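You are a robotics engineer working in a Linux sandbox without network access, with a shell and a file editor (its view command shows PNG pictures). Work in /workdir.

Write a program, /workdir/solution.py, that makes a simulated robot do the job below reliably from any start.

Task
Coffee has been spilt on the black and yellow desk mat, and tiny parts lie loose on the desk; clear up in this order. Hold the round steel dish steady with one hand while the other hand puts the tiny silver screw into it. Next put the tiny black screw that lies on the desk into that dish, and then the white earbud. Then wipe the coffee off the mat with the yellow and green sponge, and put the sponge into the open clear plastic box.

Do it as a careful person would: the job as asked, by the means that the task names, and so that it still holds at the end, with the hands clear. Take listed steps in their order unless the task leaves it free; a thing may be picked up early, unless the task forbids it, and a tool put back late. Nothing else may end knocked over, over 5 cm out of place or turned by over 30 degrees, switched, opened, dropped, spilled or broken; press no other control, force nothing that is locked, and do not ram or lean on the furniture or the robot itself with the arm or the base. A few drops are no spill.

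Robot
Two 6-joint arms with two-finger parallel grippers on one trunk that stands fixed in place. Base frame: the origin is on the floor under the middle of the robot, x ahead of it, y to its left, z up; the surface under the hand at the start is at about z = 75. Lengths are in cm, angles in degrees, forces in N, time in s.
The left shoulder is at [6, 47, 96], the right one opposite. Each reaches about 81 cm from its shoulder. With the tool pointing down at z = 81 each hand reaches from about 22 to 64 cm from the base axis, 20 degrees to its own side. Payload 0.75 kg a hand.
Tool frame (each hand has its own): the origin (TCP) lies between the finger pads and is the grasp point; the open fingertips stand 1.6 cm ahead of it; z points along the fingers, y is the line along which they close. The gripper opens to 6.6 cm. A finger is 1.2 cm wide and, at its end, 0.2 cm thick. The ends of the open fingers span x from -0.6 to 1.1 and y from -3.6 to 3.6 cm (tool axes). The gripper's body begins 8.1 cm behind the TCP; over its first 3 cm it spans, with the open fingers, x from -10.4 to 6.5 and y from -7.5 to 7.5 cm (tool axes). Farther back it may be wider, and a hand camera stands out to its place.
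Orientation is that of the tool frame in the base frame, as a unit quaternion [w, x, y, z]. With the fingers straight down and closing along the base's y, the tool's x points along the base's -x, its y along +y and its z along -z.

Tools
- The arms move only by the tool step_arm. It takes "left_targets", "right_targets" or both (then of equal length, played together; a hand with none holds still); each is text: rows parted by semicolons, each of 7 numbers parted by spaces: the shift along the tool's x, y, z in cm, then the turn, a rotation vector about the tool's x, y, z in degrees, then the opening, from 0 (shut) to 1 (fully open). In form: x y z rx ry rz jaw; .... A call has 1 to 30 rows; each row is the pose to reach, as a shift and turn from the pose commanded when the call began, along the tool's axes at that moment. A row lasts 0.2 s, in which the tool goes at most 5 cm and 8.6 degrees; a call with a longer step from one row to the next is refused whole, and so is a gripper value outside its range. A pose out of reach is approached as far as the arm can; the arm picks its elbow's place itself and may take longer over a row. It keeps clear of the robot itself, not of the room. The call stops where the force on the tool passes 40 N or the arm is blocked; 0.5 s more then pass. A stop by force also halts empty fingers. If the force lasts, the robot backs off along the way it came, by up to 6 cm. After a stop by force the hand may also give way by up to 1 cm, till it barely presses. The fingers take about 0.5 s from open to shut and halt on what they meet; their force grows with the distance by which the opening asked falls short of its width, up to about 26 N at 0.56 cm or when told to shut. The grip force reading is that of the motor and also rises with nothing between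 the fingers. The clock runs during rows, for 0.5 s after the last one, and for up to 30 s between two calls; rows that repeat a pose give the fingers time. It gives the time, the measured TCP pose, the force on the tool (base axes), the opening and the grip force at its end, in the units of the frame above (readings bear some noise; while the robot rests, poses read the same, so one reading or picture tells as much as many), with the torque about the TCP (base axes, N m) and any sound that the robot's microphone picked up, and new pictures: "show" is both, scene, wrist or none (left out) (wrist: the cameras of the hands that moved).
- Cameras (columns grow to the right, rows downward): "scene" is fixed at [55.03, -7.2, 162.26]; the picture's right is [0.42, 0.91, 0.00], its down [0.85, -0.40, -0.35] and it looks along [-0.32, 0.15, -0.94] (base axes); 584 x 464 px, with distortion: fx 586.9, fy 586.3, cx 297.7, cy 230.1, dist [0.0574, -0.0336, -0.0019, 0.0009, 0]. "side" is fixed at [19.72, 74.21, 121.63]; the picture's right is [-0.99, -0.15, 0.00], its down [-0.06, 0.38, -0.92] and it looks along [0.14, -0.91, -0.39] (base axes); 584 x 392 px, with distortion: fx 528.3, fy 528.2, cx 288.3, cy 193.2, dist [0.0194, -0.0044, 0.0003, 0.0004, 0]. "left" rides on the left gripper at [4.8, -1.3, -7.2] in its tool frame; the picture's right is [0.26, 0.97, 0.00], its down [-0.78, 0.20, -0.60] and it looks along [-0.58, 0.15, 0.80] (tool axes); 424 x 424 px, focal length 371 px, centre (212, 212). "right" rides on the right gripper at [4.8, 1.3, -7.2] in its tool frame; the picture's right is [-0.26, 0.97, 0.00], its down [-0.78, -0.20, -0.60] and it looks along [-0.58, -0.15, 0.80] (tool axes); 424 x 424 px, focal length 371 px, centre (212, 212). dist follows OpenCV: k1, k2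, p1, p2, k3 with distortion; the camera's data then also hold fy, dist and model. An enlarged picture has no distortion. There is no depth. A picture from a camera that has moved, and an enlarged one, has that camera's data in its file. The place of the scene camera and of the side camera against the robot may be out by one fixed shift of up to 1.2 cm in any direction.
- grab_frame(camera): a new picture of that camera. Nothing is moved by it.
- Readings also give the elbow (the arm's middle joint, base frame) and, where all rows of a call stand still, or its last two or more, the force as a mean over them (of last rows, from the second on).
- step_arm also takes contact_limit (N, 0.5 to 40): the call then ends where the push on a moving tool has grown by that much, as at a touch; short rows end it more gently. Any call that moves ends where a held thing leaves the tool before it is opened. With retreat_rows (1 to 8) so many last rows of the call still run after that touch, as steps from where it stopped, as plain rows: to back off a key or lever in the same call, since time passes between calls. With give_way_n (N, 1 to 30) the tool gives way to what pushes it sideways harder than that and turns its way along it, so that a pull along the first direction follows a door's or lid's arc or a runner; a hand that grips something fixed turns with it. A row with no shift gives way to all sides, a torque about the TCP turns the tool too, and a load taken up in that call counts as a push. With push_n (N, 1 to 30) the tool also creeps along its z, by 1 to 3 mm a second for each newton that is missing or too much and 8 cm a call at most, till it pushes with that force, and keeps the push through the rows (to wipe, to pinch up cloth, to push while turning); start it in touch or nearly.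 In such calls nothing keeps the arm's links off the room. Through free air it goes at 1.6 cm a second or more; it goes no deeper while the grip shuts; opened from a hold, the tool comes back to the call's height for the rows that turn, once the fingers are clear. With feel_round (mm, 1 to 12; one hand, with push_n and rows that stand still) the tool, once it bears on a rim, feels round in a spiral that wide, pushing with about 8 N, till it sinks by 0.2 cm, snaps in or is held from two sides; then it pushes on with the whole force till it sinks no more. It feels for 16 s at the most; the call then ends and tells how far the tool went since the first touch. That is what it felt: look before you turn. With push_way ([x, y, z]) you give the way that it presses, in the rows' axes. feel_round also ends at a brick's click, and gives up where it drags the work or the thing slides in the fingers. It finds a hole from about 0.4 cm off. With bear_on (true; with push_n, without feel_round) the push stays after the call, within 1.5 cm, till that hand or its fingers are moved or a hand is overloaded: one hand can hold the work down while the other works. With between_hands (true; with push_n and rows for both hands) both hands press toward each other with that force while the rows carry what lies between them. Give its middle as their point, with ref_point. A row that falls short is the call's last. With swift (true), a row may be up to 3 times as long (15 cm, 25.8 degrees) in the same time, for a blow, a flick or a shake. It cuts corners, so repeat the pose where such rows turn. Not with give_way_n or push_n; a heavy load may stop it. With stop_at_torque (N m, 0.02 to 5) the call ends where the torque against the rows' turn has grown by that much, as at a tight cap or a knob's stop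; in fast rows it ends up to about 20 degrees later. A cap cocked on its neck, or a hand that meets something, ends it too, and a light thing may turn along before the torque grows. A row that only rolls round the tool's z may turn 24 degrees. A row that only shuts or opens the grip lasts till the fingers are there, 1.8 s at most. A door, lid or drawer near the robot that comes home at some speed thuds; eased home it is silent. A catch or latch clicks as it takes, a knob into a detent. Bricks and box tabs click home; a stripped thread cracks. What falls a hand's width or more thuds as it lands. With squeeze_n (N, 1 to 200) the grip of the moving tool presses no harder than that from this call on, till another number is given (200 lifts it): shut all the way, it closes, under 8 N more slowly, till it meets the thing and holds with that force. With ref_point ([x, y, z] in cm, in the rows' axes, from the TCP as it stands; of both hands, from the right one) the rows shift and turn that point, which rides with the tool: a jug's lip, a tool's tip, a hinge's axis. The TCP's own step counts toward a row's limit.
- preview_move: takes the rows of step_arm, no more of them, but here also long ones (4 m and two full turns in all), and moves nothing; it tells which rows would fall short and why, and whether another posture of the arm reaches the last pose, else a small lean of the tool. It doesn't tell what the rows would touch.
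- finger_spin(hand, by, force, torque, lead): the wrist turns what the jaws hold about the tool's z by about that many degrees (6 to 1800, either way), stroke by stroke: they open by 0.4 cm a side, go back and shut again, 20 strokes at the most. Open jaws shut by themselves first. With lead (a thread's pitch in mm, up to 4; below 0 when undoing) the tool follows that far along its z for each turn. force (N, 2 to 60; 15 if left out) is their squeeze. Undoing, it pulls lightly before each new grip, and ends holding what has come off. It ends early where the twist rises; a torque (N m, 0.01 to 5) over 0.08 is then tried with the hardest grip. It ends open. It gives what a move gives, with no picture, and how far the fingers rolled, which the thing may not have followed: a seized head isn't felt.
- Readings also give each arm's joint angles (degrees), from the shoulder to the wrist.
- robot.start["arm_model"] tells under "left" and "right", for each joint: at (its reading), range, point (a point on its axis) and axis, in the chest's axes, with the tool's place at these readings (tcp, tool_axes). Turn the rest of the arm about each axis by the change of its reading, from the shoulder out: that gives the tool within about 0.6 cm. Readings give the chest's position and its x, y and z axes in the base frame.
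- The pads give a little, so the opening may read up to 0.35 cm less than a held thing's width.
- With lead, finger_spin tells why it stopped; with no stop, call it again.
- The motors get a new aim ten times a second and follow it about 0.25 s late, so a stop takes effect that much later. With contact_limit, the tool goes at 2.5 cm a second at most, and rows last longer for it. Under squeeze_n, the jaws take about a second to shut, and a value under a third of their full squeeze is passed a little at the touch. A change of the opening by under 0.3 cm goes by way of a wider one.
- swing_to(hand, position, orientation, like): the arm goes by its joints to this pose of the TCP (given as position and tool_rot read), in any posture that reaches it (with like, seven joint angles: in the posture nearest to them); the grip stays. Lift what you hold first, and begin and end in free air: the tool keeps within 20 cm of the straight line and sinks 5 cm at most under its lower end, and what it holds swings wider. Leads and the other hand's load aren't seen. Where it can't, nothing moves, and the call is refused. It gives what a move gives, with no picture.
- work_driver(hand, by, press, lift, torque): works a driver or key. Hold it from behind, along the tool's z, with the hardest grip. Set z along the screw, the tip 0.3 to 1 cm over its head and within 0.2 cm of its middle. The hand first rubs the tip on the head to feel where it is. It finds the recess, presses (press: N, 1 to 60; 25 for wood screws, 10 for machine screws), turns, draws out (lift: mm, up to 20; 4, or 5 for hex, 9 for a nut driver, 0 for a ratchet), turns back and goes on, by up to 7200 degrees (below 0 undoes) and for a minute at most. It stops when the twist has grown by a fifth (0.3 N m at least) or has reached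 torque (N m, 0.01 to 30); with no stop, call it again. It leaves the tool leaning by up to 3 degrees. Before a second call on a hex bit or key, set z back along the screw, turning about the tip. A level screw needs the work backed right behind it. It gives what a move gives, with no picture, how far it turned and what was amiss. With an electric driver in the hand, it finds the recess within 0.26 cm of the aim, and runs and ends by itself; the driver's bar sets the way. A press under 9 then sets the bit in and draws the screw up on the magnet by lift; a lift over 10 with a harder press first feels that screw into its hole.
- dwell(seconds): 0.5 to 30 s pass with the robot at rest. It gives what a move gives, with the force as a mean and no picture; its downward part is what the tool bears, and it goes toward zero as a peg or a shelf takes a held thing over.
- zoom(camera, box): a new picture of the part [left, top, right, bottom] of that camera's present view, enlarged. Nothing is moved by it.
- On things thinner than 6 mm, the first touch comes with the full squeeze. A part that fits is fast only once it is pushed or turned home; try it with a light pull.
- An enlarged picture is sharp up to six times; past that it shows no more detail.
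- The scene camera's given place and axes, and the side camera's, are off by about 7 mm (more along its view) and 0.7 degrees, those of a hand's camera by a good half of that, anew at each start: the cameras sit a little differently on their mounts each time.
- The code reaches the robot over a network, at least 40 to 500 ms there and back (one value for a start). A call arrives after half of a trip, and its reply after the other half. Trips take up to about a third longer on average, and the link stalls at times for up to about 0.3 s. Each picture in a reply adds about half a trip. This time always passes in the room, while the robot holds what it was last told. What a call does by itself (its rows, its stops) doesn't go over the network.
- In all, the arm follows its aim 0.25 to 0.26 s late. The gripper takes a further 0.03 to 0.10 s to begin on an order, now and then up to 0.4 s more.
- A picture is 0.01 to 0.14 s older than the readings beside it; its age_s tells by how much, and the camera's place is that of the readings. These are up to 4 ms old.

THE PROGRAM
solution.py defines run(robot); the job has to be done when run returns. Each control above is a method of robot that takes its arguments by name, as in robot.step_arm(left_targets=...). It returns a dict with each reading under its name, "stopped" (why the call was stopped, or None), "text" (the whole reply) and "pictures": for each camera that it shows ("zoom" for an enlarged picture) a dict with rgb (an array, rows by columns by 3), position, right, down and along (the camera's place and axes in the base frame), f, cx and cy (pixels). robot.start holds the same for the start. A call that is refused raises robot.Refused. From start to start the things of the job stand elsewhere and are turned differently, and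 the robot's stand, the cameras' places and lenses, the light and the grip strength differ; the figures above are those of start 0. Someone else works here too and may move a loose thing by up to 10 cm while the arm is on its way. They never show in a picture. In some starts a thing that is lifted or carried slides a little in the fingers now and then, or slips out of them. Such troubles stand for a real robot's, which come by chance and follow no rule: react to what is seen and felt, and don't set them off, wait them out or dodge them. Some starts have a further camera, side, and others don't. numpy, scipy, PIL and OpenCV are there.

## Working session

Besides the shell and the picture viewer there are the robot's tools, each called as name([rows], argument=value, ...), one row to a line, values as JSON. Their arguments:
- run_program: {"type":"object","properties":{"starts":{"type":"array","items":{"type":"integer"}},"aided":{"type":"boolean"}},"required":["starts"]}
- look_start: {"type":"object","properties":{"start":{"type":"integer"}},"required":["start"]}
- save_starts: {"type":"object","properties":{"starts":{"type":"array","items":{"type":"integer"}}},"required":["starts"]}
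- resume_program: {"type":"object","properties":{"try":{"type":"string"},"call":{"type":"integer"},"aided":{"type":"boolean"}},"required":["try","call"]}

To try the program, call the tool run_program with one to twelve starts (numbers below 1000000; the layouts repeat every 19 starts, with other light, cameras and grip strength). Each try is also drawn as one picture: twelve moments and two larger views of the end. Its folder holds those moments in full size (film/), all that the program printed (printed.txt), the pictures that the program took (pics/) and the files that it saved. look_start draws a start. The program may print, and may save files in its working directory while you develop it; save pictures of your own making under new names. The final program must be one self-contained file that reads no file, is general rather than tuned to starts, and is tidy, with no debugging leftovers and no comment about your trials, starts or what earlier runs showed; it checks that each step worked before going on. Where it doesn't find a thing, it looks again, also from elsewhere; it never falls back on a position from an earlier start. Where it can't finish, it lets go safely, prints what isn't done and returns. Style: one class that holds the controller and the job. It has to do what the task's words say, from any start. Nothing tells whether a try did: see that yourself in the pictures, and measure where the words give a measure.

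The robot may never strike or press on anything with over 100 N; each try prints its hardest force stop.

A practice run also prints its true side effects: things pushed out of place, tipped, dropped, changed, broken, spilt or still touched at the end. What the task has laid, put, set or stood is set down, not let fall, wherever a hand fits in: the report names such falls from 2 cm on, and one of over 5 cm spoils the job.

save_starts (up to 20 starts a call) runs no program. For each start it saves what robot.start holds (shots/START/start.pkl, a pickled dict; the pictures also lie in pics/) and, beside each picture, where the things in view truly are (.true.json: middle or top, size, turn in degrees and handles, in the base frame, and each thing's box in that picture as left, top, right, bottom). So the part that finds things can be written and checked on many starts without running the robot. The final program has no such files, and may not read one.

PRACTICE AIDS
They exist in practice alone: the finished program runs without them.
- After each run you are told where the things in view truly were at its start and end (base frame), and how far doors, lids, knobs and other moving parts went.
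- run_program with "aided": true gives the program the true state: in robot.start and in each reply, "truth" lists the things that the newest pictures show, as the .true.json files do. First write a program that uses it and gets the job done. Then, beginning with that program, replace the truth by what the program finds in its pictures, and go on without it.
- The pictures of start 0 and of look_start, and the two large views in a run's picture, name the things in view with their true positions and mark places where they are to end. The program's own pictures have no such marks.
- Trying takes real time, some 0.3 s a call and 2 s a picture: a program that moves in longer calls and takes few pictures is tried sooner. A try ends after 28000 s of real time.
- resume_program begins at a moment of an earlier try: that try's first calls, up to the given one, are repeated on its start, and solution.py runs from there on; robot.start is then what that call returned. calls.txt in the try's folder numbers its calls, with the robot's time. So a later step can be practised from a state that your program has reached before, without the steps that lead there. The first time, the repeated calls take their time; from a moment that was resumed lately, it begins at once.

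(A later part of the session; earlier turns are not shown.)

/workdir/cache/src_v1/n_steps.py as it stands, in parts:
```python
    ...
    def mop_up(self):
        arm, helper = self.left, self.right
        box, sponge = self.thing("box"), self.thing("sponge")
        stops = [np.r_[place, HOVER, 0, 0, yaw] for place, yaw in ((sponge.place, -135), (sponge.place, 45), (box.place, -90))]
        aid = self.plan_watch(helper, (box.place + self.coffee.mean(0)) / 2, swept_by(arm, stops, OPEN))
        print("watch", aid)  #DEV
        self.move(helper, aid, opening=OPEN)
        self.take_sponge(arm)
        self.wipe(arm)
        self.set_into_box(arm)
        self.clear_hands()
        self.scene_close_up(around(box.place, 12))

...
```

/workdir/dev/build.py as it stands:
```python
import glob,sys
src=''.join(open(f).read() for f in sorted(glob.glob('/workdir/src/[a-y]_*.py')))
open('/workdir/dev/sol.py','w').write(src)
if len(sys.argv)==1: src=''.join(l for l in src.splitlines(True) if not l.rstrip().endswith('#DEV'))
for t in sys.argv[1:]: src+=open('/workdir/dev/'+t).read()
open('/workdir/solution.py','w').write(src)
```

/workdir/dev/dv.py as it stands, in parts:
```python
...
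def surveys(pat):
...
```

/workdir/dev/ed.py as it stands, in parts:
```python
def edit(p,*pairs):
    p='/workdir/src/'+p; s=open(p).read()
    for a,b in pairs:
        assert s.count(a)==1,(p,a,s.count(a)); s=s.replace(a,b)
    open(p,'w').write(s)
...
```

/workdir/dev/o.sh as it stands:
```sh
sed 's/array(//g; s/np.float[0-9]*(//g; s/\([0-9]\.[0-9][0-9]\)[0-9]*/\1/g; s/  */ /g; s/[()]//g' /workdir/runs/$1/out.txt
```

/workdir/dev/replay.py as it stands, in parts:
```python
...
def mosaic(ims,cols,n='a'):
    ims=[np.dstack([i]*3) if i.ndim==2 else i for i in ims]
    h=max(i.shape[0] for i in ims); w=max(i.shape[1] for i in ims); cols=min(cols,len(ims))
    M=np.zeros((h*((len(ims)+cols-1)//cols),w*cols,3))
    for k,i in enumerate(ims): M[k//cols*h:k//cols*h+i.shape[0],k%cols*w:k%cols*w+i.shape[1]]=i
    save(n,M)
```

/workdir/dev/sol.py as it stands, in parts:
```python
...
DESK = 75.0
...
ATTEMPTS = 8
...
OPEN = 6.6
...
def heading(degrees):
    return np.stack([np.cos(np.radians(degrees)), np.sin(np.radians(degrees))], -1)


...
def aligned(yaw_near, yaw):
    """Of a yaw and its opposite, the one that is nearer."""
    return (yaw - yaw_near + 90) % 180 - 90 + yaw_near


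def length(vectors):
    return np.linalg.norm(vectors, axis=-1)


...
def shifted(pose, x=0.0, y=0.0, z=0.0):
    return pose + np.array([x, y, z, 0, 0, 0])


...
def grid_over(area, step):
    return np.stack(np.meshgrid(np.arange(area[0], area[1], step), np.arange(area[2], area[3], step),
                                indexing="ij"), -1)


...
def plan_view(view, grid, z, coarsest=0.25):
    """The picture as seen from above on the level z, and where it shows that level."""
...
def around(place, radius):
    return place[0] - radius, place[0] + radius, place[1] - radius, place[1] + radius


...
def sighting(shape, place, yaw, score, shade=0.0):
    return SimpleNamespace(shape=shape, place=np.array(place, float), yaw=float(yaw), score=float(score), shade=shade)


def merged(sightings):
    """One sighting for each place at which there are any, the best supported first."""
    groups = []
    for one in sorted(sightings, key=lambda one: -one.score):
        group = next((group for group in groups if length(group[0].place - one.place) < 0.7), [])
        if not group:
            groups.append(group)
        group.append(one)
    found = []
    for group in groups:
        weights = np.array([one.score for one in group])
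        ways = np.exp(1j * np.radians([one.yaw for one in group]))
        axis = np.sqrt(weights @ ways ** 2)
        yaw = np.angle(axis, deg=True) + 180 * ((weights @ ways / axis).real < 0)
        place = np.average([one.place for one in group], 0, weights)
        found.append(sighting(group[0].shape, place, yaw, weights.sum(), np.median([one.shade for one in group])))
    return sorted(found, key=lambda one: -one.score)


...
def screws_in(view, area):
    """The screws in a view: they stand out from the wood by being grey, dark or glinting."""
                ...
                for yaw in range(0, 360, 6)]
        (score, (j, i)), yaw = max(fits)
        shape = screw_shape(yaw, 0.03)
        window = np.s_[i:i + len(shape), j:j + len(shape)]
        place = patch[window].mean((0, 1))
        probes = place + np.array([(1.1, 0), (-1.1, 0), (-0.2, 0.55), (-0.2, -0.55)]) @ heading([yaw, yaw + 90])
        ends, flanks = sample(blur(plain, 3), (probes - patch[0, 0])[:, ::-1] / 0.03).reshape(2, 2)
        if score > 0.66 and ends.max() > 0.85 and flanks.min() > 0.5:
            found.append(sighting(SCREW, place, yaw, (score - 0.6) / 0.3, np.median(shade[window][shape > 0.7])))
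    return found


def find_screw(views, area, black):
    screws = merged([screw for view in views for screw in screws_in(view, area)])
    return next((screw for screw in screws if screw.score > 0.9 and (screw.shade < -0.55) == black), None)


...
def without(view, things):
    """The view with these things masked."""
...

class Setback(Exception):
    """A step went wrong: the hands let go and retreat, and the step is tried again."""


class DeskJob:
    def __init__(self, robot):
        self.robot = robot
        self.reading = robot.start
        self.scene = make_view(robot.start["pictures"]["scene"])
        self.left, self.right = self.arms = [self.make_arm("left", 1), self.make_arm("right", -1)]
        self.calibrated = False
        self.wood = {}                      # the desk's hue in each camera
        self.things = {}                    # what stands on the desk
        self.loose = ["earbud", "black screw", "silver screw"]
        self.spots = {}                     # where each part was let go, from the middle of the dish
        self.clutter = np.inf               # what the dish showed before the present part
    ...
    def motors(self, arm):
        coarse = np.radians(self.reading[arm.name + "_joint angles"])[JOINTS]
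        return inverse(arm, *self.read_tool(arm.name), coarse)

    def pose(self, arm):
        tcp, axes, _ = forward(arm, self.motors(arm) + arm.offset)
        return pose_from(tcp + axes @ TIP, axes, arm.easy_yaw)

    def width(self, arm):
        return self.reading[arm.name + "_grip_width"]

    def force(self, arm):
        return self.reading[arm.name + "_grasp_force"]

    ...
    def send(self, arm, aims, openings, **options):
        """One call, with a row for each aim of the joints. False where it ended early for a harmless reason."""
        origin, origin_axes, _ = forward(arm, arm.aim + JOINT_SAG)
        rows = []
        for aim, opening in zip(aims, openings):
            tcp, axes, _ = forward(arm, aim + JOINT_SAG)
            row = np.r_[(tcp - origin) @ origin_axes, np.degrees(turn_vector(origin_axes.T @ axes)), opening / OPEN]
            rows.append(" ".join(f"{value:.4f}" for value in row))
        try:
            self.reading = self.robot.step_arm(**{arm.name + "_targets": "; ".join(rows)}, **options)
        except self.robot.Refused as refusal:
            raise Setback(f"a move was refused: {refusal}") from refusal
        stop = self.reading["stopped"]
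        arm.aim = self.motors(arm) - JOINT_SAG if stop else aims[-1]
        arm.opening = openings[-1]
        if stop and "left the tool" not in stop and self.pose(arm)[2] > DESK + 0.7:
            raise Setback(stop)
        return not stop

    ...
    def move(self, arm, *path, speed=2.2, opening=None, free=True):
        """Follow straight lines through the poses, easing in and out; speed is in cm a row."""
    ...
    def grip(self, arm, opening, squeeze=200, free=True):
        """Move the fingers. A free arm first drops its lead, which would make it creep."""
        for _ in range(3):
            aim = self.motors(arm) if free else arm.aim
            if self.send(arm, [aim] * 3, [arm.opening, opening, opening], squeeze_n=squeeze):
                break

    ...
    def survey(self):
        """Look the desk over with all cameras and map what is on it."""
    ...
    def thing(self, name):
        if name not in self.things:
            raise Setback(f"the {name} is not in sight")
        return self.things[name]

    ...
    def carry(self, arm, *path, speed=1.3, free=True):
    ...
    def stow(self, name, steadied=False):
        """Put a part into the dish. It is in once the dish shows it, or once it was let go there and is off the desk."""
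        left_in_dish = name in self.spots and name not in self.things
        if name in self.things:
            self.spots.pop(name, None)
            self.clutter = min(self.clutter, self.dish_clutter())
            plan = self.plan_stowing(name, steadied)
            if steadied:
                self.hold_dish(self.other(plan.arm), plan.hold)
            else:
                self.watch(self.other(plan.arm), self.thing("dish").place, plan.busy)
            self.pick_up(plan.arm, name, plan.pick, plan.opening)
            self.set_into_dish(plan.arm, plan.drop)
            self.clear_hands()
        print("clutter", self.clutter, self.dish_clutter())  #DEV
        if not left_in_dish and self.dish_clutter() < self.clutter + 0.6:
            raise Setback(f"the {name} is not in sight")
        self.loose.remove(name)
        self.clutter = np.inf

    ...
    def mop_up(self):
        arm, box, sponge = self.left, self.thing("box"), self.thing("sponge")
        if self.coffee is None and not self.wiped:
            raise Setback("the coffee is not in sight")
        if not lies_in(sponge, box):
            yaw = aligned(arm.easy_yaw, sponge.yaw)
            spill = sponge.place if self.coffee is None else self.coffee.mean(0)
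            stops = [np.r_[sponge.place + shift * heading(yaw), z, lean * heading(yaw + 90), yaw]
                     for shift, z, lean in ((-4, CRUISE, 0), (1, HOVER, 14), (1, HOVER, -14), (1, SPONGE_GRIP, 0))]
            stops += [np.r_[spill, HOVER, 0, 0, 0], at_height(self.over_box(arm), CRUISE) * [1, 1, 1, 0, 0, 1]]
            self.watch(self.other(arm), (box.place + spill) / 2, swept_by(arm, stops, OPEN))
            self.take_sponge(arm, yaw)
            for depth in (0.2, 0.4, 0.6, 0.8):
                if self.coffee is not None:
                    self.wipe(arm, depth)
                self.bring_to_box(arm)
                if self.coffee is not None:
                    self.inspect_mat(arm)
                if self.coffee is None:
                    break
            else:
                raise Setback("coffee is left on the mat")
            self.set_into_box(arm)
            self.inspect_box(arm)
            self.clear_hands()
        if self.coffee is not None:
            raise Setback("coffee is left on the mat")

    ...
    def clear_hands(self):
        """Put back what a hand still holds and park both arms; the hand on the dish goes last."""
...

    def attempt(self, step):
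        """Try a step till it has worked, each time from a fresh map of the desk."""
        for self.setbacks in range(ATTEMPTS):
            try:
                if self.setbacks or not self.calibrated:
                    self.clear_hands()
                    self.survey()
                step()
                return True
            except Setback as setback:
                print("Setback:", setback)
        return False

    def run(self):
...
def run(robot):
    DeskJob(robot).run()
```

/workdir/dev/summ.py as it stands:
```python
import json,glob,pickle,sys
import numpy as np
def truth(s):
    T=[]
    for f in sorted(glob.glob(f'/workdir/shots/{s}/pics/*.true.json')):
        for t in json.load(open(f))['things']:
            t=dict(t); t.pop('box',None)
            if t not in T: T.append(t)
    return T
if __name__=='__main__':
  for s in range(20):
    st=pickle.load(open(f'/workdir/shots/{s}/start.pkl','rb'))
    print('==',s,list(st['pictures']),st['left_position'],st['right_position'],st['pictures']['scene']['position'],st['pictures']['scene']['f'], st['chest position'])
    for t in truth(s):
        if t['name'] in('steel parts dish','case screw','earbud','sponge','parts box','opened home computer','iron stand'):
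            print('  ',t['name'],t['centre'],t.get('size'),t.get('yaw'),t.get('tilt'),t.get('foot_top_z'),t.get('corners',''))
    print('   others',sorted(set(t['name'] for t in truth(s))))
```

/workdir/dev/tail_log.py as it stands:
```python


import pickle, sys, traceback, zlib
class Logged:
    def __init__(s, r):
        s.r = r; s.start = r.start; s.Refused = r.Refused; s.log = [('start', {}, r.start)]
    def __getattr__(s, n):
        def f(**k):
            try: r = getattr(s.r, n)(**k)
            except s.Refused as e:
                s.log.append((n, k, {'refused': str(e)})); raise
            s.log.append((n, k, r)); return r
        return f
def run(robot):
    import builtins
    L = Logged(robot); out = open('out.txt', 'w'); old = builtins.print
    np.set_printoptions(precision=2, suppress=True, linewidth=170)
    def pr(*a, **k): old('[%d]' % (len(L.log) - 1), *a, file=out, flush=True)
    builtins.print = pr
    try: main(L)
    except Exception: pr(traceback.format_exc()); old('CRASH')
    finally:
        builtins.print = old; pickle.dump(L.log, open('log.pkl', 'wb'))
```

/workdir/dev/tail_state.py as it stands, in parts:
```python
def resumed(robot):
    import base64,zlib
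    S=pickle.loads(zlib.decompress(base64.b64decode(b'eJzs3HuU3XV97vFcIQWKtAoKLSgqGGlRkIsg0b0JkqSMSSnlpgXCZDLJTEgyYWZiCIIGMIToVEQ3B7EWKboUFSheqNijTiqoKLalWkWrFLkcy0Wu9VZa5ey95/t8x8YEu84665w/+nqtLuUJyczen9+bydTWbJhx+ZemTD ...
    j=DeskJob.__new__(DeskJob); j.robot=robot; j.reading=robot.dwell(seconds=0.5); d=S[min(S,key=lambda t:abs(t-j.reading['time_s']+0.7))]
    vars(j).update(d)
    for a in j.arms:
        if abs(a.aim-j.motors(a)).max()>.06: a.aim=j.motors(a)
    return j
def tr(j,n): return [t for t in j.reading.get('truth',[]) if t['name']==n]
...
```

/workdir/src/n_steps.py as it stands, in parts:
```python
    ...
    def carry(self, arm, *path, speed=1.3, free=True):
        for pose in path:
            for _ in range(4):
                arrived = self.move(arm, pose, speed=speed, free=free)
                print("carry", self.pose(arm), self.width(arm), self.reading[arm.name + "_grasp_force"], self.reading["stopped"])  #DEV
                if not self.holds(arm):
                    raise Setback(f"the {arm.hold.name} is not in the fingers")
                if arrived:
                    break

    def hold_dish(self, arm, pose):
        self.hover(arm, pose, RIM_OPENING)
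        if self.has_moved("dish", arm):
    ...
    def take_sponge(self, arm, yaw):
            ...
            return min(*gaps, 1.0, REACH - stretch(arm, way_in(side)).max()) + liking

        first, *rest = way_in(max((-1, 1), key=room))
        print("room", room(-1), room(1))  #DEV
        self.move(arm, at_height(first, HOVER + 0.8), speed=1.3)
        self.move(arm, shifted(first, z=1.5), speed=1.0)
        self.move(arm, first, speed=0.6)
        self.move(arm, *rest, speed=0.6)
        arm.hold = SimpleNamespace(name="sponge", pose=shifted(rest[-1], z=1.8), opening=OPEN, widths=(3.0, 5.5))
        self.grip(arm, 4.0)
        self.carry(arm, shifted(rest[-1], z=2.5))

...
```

resume_program(try="034_start148723", call=149, aided=true)

```text
start 148723: the program ran to its end; ended at 433 s after 74 calls; force stops 0; side effects: sponge is still touched; picture: runs/035_start148723/film.png
truly, at the start (base frame, cm): steel parts dish middle [41.0, -4.0, 77.1], turned -90.0 degrees; case screw middle [35.2, 6.9, 75.3], turned -30.0 degrees; parts dish top [41.0, -4.0, 76.4], turned -90.0 degrees; case screw middle [42.9, 8.7, 75.3], turned 175.0 degrees; earbud middle [43.2, -19.1, 76.1], turned -99.0 degrees; sponge middle [36.2, 13.1, 76.6]; screw tub top [50.0, 11.0, 75.4], turned -90.0 degrees; parts box middle [50.0, 11.0, 78.0], turned -90.0 degrees; video adapter cover middle [34.3, 42.9, 77.6], turned -37.0 degrees; opened home computer middle [45.3, 51.0, 78.9], turned -37.0 degrees; soldering station switch middle [68.7, 4.6, 82.0], turned to -0.0 degrees (shut 0.0, open 44.0); soldering iron middle [62.2, -7.8, 78.8], turned -90.0 degrees
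truly, at the end (base frame, cm): steel parts dish middle [41.1, -4.0, 77.1], turned -91.0 degrees; case screw middle [41.0, -4.7, 76.7], turned -93.0 degrees; parts dish top [41.1, -4.0, 76.4], turned -91.0 degrees; case screw middle [38.5, -1.7, 76.7], turned 142.0 degrees; earbud middle [39.0, -5.9, 77.5], turned -98.0 degrees; sponge middle [34.7, 13.2, 77.5]; screw tub top [50.0, 11.0, 75.4], turned -90.0 degrees; parts box middle [50.0, 11.0, 78.0], turned -90.0 degrees; video adapter cover middle [34.3, 42.9, 77.6], turned -37.0 degrees; soldering iron middle [62.2, -7.8, 78.8], turned -90.0 degrees; iron stand middle [62.2, -8.3, 77.3], turned -90.0 degrees; temperature dial middle [68.8, 6.6, 78.1], turned to 0.0 degrees (shut 0.0, open 270.0); soldering station switch middle [68.7, 4.6, 82.0], turned to -0.0 degrees (shut 0.0, open 44.0); iron cord middle [69.7, 15.1, 75.5]; opened home computer middle [45.3, 51.0, 78.9], turned -37.0 degrees; brass wool pot middle [73.0, -2.5, 76.7], turned -90.0 degrees
truly, parts that move: soldering station switch turns from 0 (shut) to 44 (open) degrees: -0 at the start, -0 to -0 on the way, -0 at the end; right key slides from 0 (shut) to 4 (open) mm: -0 at the start, -0 to -0 on the way, -0 at the end; down key slides from 0 (shut) to 4 (open) mm: -0 at the start, -0 to -0 on the way, -0 at the end; temperature dial turns from 0 (shut) to 270 (open) degrees: 0 at the start, 0 to 0 on the way, 0 at the end; left key slides from 0 (shut) to 4 (open) mm: -0 at the start, -0 to -0 on the way, -0 at the end; fume fan switch turns from 0 (shut) to 44 (open) degrees: -0 at the start, -0 to -0 on the way, -0 at the end
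```

```bash
cd /workdir/dev; sh o.sh 035_start148723 | cut -c1-300
```

```text
[10] 4.0 200 0 4.39/4.9S3 dwell 4.41/5.2 4.45/4.8 3.99/6.0 | 3.95/6.4 , 4.03/6.1 , 4.03/5.3 , 4.03/6.2 , 6.59/0.1 [35.6, 13.4, 76.6]
[20] 4.0 200 1 4.22/5.6S12 dwell 3.72/7.5 4.45/5.3 4.05/6.5 | 4.03/6.3 , 4.03/6.6 , 4.03/5.9 , 4.03/5.8 , 6.59/0.0 [35.5, 13.4, 76.6]
[30] 0 6 0 5.25/3.4 dwell 5.00/4.3 5.00/4.3 5.00/4.7 | 4.98/3.5 , 4.98/4.6 , 4.98/3.9 , 4.98/4.1 , 6.59/0.0 [35.5, 13.3, 76.6]
[40] 0 8 0 4.68/5.3 dwell 4.68/5.2 4.68/4.7 4.68/4.7 | 4.54/5.3 , 4.54/4.9 , 4.54/4.6 , 4.54/4.7 , 6.59/0.0 [35.5, 13.4, 76.6]
[62] 3.5 200 0 3.99/5.3S3 dwell 3.99/6.4 3.57/7.8 3.57/7.4 | 3.97/5.4S6 3.70/6.2S2 3.95/5.1S2 3.95/5.5S2 , 3.86/7.7S2 3.36/6.8S3 3.93/5.1S6 3.78/10.1S2 , 3.95/5.0S5 3.67/6.2S2 3.93/5.5S2 3.46/6.3S2 , 3.93/5.4S4 3.84/7.8S4 3.82/7.9S2 3.67/6.2S2 , 6.57/0.1 [35.6, 13.5, 76.6]
[73] 4.6 200 0 4.94/3.3S3 dwell 4.54/3.9 4.49/4.4 4.30/5.1 | 5.02/2.1S2 4.62/0.0 , 4.62/0.0 , 4.62/0.1 , 4.62/0.0 , 6.57/0.2 [35.4, 13.3, 76.6]
```

```bash
cd /workdir/dev; cat > tail_x10.py <<'EOF'
def main(robot):
    j=resumed(robot); a=j.left; p=j.pose(a)
    def st():
        s=tr(j,'sponge'); z=s[0]['centre'][2]-j.pose(a)[2] if s else np.nan
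        return '%.2f/%.1f/%.1f%s'%(j.width(a),j.force(a),z,'S'+j.reading['stopped'].split()[3] if j.reading['stopped'] else '')
    def dw(n,t=.5):
        o=[]
        for _ in range(n): j.reading=robot.dwell(seconds=t); o.append(st())
        return ' '.join(o)
    u=3*heading(p[5]+90)
    for op,sq in ((0,10),(0,9),(0,8),(0,12),(0,10)):
        j.send(a,[j.motors(a)]*3,[OPEN,op,op],squeeze_n=sq)
        o=st()+' dwell '+dw(3)+' | '
        for q in (shifted(p,z=2.5),shifted(p,z=-.4),shifted(p,*u,z=-.4),shifted(p,z=-.4),shifted(p,z=3),shifted(p,z=.6)):
            for _ in range(4):
                ok=j.move(a,q,speed=1.0,free=False); o+=st()+' '
                if ok: break
            if q[2]>p[2]+2.9: o+=' dw '+dw(1,6)
            o+=', '
        j.grip(a,OPEN); print(op,sq,o,st(),tr(j,'sponge')[0]['centre']); j.move(a,p,speed=.6)
EOF
python3 build.py tail_log.py tail_state.py tail_x10.py
```

```text
(no output)
```

resume_program(try="034_start148723", call=149, aided=true)

```text
start 148723: the program ran to its end; ended at 466 s after 66 calls; force stops 0; side effects: sponge is still touched; picture: runs/036_start148723/film.png
truly, at the start (base frame, cm): steel parts dish middle [41.0, -4.0, 77.1], turned -90.0 degrees; case screw middle [35.2, 6.9, 75.3], turned -30.0 degrees; parts dish top [41.0, -4.0, 76.4], turned -90.0 degrees; case screw middle [42.9, 8.7, 75.3], turned 175.0 degrees; earbud middle [43.2, -19.1, 76.1], turned -99.0 degrees; sponge middle [36.2, 13.1, 76.6]; screw tub top [50.0, 11.0, 75.4], turned -90.0 degrees; parts box middle [50.0, 11.0, 78.0], turned -90.0 degrees; video adapter cover middle [34.3, 42.9, 77.6], turned -37.0 degrees; opened home computer middle [45.3, 51.0, 78.9], turned -37.0 degrees; soldering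 station switch middle [68.7, 4.6, 82.0], turned to -0.0 degrees (shut 0.0, open 44.0); soldering iron middle [62.2, -7.8, 78.8], turned -90.0 degrees
truly, at the end (base frame, cm): steel parts dish middle [41.1, -4.0, 77.1], turned -91.0 degrees; case screw middle [41.0, -4.7, 76.7], turned -93.0 degrees; parts dish top [41.1, -4.0, 76.4], turned -91.0 degrees; case screw middle [38.5, -1.7, 76.7], turned 142.0 degrees; earbud middle [39.0, -5.9, 77.5], turned -98.0 degrees; sponge middle [35.6, 13.1, 76.6]; screw tub top [50.0, 11.0, 75.4], turned -90.0 degrees; parts box middle [50.0, 11.0, 78.0], turned -90.0 degrees; video adapter cover middle [34.3, 42.9, 77.6], turned -37.0 degrees; soldering iron middle [62.2, -7.8, 78.8], turned -90.0 degrees; iron stand middle [62.2, -8.3, 77.3], turned -90.0 degrees; soldering station switch middle [68.7, 4.6, 82.0], turned to -0.0 degrees (shut 0.0, open 44.0); iron cord middle [69.7, 15.1, 75.5]; opened home computer middle [45.3, 51.0, 78.9], turned -37.0 degrees; soldering station middle [76.0, 8.8, 79.9], turned -90.0 degrees; right key middle [73.7, 32.5, 77.6], slid to -0.0 (shut 0.0, open 0.4)
truly, parts that move: soldering station switch turns from 0 (shut) to 44 (open) degrees: -0 at the start, -0 to -0 on the way, -0 at the end; right key slides from 0 (shut) to 4 (open) mm: -0 at the start, -0 to -0 on the way, -0 at the end
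```

```bash
cd /workdir/dev; sh o.sh 036_start148723 | cut -c1-300
```

```text
[13] 0 10 4.05/6.4/0.2 dwell 3.63/7.1/0.2 3.49/7.5/0.2 3.49/8.0/0.2 | 3.21/8.2/-0.2 , 3.25/9.2/0.3 , 3.25/7.9/0.3 , 3.23/8.3/0.1 , 3.21/7.7/-0.1 dw 3.21/7.9/-0.2, 3.21/7.8/-0.1 , 6.59/0.1/-0.4 [35.4, 13.4, 76.6]
[26] 0 9 4.43/5.9/0.2 dwell 4.43/5.2/0.2 4.43/4.8/0.2 4.43/5.2/0.2 | 4.16/5.5/-0.0 , 4.18/6.4/0.3 , 4.18/6.0/0.4 , 4.18/6.4/0.2 , 4.16/5.4/-0.1 dw 4.16/5.6/-0.1, 4.16/5.3/-0.1 , 6.59/0.1/-0.4 [35.7, 13.2, 76.6]
[39] 0 8 4.66/5.0/0.2 dwell 4.64/5.2/0.2 4.64/4.7/0.2 4.64/5.3/0.2 | 4.49/5.1/0.0 , 4.51/4.9/0.3 , 4.51/5.6/0.4 , 4.49/5.4/0.2 , 4.49/4.9/0.1 dw 4.49/4.9/0.0, 4.49/5.4/0.0 , 6.59/0.1/-0.5 [35.4, 13.1, 76.6]
[52] 0 12 3.61/7.2/0.1 dwell 3.28/8.3/0.1 3.11/8.8/0.0 3.00/9.7/0.0 | 2.83/9.6/-0.3 , 2.81/11.5/0.2 , 2.81/11.1/0.3 , 2.79/10.9/0.0 , 2.77/10.1/-0.3 dw 2.77/9.9/-0.3, 2.77/9.7/-0.2 , 6.59/0.1/-0.5 [35.5, 13.3, 76.6]
[65] 0 10 4.22/6.5/0.3 dwell 3.93/7.0/0.4 3.61/7.6/0.4 3.57/7.7/0.3 | 3.36/8.0/0.1 , 3.38/8.8/0.3 , 3.38/8.2/0.4 , 3.38/7.8/0.2 , 3.36/8.3/-0.0 dw 3.36/8.1/0.0, 3.36/7.1/-0.0 , 6.57/0.1/-0.5 [35.6, 13.1, 76.6]
```

```bash
cd /workdir/dev; python3 - <<'EOF'
from ed import edit
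edit('n_steps.py',
('''opening=OPEN, widths=(3.0, 5.5))
        self.grip(arm, 4.0)
''','''opening=OPEN, widths=(2.0, 5.8))
        self.grip(arm, 0.0, squeeze=9)
'''),
('''            for _ in range(4):
                arrived = self.move(''','''            for _ in range(ATTEMPTS):
                arrived = self.move('''),
('''                if arrived:
                    break
''','''                if arrived:
                    break
            else:
                raise Setback(f"the {arm.hold.name} keeps slipping")
'''))
EOF
python3 build.py tail_log.py tail_job.py; cat cache2.py d11.py | cut -c1-200
```

```text
from replay import *
import copy
for run in sys.argv[1:]:
    L=load(run); m=module(run); views=[]; J=[]
    hv=m.DeskJob.hand_view; sv=m.DeskJob.scene_view
    def note(s,v):
        v.call=s.robot.i; T={}
        for i in range(v.call+1):
            t=L[i][2].get('truth') or []; sc=[x for x in t if x['name']=='case screw']
            for x in t: T[x['name']]=x
            if len(sc)==2: T['silver screw'],T['black screw']=sc
        v.truth=T; v.things=copy.deepcopy(s.things); v.fn=[f.f_code.co_name for f in (sys._getframe(k) for k in (2,3,4))]; views.append(v); J.append(s); return v
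    m.DeskJob.hand_view=lambda s,*k:note(s,hv(s,*k)); m.DeskJob.scene_view=lambda s,*k:note(s,sv(s,*k)); m.print=lambda *a:0
    try: m.main(Fake(L,int(__import__('os').environ.get('N',470))))
    except End as e: print('end',e)
    j=J[0]; out=[j.placed(v) for v in views]
    pickle.dump(out,open(f'/workdir/cache/{run}.pkl','wb')); print(run,len(out))
from dv import *
from summ import truth
from multiprocessing import Pool
def one(n):
  for n,S,R in surveys(n):
    th=R[0].things; S=[without(v,[th[k] for k in ('dish','box','sponge','earbud') if k in th]) for v in S]
    lay=int(n.split('start')[1])%19; T=truth(lay); off=th['dish'].place-[t for t in T if t['name']=='steel parts dish'][0]['centre'][:2]
    T=[t for t in T if t['name']=='case screw']
    A=[s for v in S for s in screws_in(v,WORK_AREA)]; M=merged(A); o=n[9:]
    for t in T:
        m=[s for s in M if length(s.place-off-t['centre'][:2])<.8]
        o+=' | '+('%.1f sh%.1f d%.1f e%.2f'%(m[0].score,m[0].shade,-sum(s.score*heading(s.yaw-t['yaw'])[0] for s in A if length(s.place-m[0].place)<.7),length(m[0].place-off-t['centre'][:2])) if m els
        H=[v for v in R if 'pick_up' in v.fn and v.camera!='scene' and v.place[2]>86 and length(v.place[:2]-t['centre'][:2])<12 and ('silver screw' in v.things)==(t is T[0])][:1]
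        o+=' H'+str([round(max([s.score for s in screws_in(v,around(off+t['centre'][:2],5)) if length(s.place-off-t['centre'][:2])<.8],default=0),1) for v in H])
        M=[s for s in M if not any(s is x for x in m)]
    return o+' false '+' '.join('%s%.1f'%(s.place.round(),s.score) for s in M[:2])
sol.K[:]=eval(sys.argv[2]) if len(sys.argv)>2 else sol.K
names=[f[9:-4] for f in sorted(glob.glob(f'../cache/{sys.argv[1]}.pkl'))]
with Pool(2) as p:
    for o in p.imap(one,names): print(o)
```

```bash
cd /workdir/dev; N=125 python3 cache2.py 034_start169203 | tail -1; cat dv.py | cut -c1-200; cat > d14.py <<'EOF'
from dv import *
ims=[]
for n,S,R in surveys(sys.argv[1]):
    c=np.array(eval(sys.argv[2])); o=''
    for v in S:
        g=grid_over(around(c,2),.03); im,seen=plan_view(v,g,DESK+.25,.11)
        if seen.mean()>.4:
            s=[x for x in screws_in(v,around(c,5)) if length(x.place-c)<1.2]
            im=np.ascontiguousarray((im*(.5+.5*seen[...,None])).astype(np.uint8)); im=cv2.resize(im,(180,180)); cv2.putText(im,f'{v.call} {v.camera[0]} '+' '.join('%.2f'%x.score for x in s),(3,14),0,.45,(255,0,0),1); ims.append(im)
mosaic(ims,8)
EOF
python3 d14.py 034_start169203 '(31.3,3.8)'; sh o.sh 034_start169203 | grep chart | cut -c150-400
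```

```text
034_start169203 52
from replay import *
import sol
from sol import *
def surveys(pat):
  for f in sorted(glob.glob(f'../cache/{pat}.pkl')):
    V=pickle.load(open(f,'rb'))
    if not hasattr(V[0],'fn'): continue
    S=[]
    for v in V:
        if 'tour' in v.fn or 'scene_tiles' in v.fn: S.append(v)
        else: break
    yield f[9:-4],S,V[len(S):]
5, 'black screw': [43.16, 6.45], 149, 6.42} [37.31, 27.03], 1127
2, 'black screw': [43.13, 6.49], 149, 6.34, 'silver screw': [31.25, 4.02], 131, 5.79} [37.29, 27.03], 1119
```

View /workdir/view/a.png

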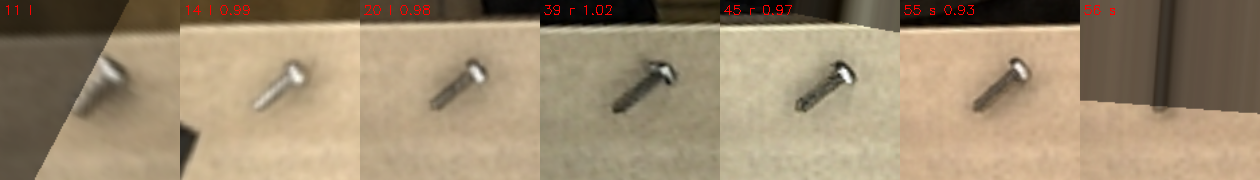

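```bash
cd /workdir/dev; (ls ../runs | grep '^03[14]' | grep -v 169203 | N=62 xargs -P2 -n5 python3 cache2.py >/dev/null 2>&1); ls ../cache/*.pkl | wc -l; cat > d15.py <<'EOF'
from dv import *
from summ import truth
from multiprocessing import Pool
import inspect
src=inspect.getsource(sol.screws_in).replace('np.median(shade[window][shape > 0.7])','np.percentile(shade[window][shape > 0.7],[50,75,90])'); exec(src,vars(sol))
def one(n):
  for n,S,R in surveys(n):
    th=R[0].things; S=[without(v,[th[k] for k in ('dish','box','sponge','earbud') if k in th]) for v in S]
    lay=int(n.split('start')[1])%19; T=truth(lay); off=th['box'].place-[t for t in T if t['name']=='parts box'][0]['centre'][:2]
    out=[]
    for t in [t for t in T if t['name']=='case screw']:
        c=off+t['centre'][:2]; A=np.array([s.shade for v in S for s in sol.screws_in(v,around(c,4)) if length(s.place-c)<.8])
        out.append(A)
    return n,out
names=[f[9:-4] for f in sorted(glob.glob('../cache/0*.pkl'))]
with Pool(2) as p: O=[o for o in p.map(one,names) if o]
np.set_printoptions(precision=2,suppress=True,linewidth=200); print(len(O))
for k in (0,1,2):
  for f in (np.median,np.mean):
    s=np.sort([f(o[0][:,k]) for n,o in O if len(o[0])]); b=np.sort([f(o[1][:,k]) for n,o in O if len(o[1])])
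    print(k,f.__name__,'silver',s[:4],np.median(s).round(2),'black',np.median(b).round(2),b[-4:])
  print('  single',np.sort(np.concatenate([o[0][:,k] for n,o in O if len(o[0])]))[:4],np.sort(np.concatenate([o[1][:,k] for n,o in O if len(o[1])]))[-4:])
EOF
python3 d15.py
```

```text
56
41
0 median silver [-0.56 -0.54 -0.32 -0.31] -0.17 black -1.15 [-0.96 -0.93 -0.92 -0.83]
0 mean silver [-0.46 -0.4  -0.32 -0.28] -0.18 black -1.17 [-1.   -0.96 -0.94 -0.87]
  single [-0.64 -0.62 -0.56 -0.56] [-0.64 -0.61 -0.57 -0.24]
1 median silver [-0.39 -0.25 -0.17 -0.12] -0.01 black -0.89 [-0.71 -0.58 -0.52 -0.49]
1 mean silver [-0.29 -0.21 -0.13 -0.12] -0.01 black -0.88 [-0.73 -0.73 -0.52 -0.48]
  single [-0.44 -0.41 -0.4  -0.39] [-0.24  0.01  0.02  0.2 ]
2 median silver [0.04 0.06 0.06 0.08] 0.15 black -0.62 [-0.5  -0.41 -0.22 -0.21]
2 mean silver [0.04 0.05 0.06 0.06] 0.15 black -0.61 [-0.47 -0.46 -0.18 -0.16]
  single [-0.19 -0.16 -0.12 -0.11] [0.04 0.05 0.25 0.52]
```

```bash
cd /workdir/dev; python3 - <<'EOF'
from ed import edit
edit('d_find.py',
('''        place = np.average([one.place for one in group], 0, weights)
        found.append(sighting(group[0].shape, place, yaw, weights.sum(), np.median([one.shade for one in group])))
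''','''        *place, shade = np.average([[*one.place, one.shade] for one in group], 0, weights)
        found.append(sighting(group[0].shape, place, yaw, weights.sum(), shade))
'''),
('(screw.shade < -0.55)','(screw.shade < -0.68)'))
edit('m_job.py',
('''class Setback(Exception):
    """A step went wrong: the hands let go and retreat, and the step is tried again."""


class DeskJob:
''','''class DeskJob:
    """A step that goes wrong raises RuntimeError: the hands let go and retreat, and the step is tried again."""

'''),
('''        try:
            self.reading = self.robot.step_arm(**{arm.name + "_targets": "; ".join(rows)}, **options)
        except self.robot.Refused as refusal:
            raise Setback(f"a move was refused: {refusal}") from refusal
''','''        self.reading = self.robot.step_arm(**{arm.name + "_targets": "; ".join(rows)}, **options)
'''))
edit('n_steps.py',
('''    def attempt(self, step):
        """Try a step till it has worked, each time from a fresh map of the desk."""
        for self.setbacks in range(ATTEMPTS):
            try:
                if self.setbacks or not self.calibrated:
                    self.clear_hands()
                    self.survey()
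                step()
                return True
            except Setback as setback:
                print("Setback:", setback)
        return False
''','''    def succeeds(self, *actions):
        try:
            for action in actions:
                action()
        except (RuntimeError, ValueError, cv2.error, self.robot.Refused) as setback:
            print("Setback:", setback)
            print(__import__("traceback").format_exc() if type(setback) is not RuntimeError else "")  #DEV
            return False
        return True

    def attempt(self, step):
        """Try a step till it has worked, after each setback from a fresh map of the desk."""
        for setbacks in range(ATTEMPTS):
            self.setbacks = setbacks
            fresh_start = [self.clear_hands, self.survey] if setbacks or not self.calibrated else []
            if self.succeeds(*fresh_start, step):
                return True
        return False
'''),
('''            try:
                self.clear_hands()
                break
            except Setback as setback:
                print("Setback:", setback)
''','''            if self.succeeds(self.clear_hands):
                break
'''),
('''        arm, box, sponge = self.left, self.thing("box"), self.thing("sponge")
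''','''        box, sponge = self.thing("box"), self.thing("sponge")
'''),
('''            yaw = aligned(arm.easy_yaw, sponge.yaw)
            spill = sponge.place if self.coffee is None else self.coffee.mean(0)
''','''            spill = sponge.place if self.coffee is None else self.coffee.mean(0)
            arm = min(self.arms, key=lambda arm: length([sponge.place, spill, box.place] - arm.shoulder[:2]).max())
            yaw = aligned(arm.easy_yaw, sponge.yaw)
'''))
EOF
sed -i 's/raise Setback(/raise RuntimeError(/' ../src/*.py; grep -n "Setback" ../src/*.py; awk 'length>120 && !/#DEV/ {print FILENAME": "FNR": "length}' ../src/*.py
cat > tail_fault.py <<'EOF'
def main(robot):
    rng=np.random.default_rng(int(abs(sum(robot.start['left_position'])*100))); carry=DeskJob.carry
    when={'silver screw':rng.integers(1,3),'black screw':rng.integers(1,3),'earbud':rng.integers(1,3),'sponge':rng.choice([1,1,5,8,9,9,10])}; n={k:0 for k in when}
    def faulty(j,arm,*path,**k):
        for pose in path:
            name=arm.hold.name
            if n[name]==when[name]:
                s=rng.uniform(0,.8); j.move(arm,j.pose(arm)*(1-s)+pose*s,speed=1.)
                j.grip(arm,OPEN if name=='sponge' else j.width(arm)+1); j.grip(arm,0.,squeeze=9)
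                print('FAULT',name,n[name],j.pose(arm)[:3],j.width(arm),[(t['centre'],t.get('tilt')) for t in j.reading['truth'] if t['name'].split()[-1]==name.split()[-1]])
            n[name]+=1; carry(j,arm,pose,**k)
    DeskJob.carry=faulty
    DeskJob(robot).run()
EOF
python3 build.py tail_log.py tail_fault.py; python3 -m pyflakes sol.py 2>&1 | head; python3 -c "
import random; random.seed(2)
print([19*random.randrange(100,50000)+l for l in (1,5,3,6,7,12,13,14)])"
```

```text
../src/n_steps.py:416:            print("Setback:", setback)
../src/m_job.py: 121: 121
../src/m_job.py: 132: 124
../src/n_steps.py: 109: 125
../src/n_steps.py: 244: 121
python3.13: No module named pyflakes
[72315, 115943, 107581, 451484, 212446, 918320, 835842, 385600]
```

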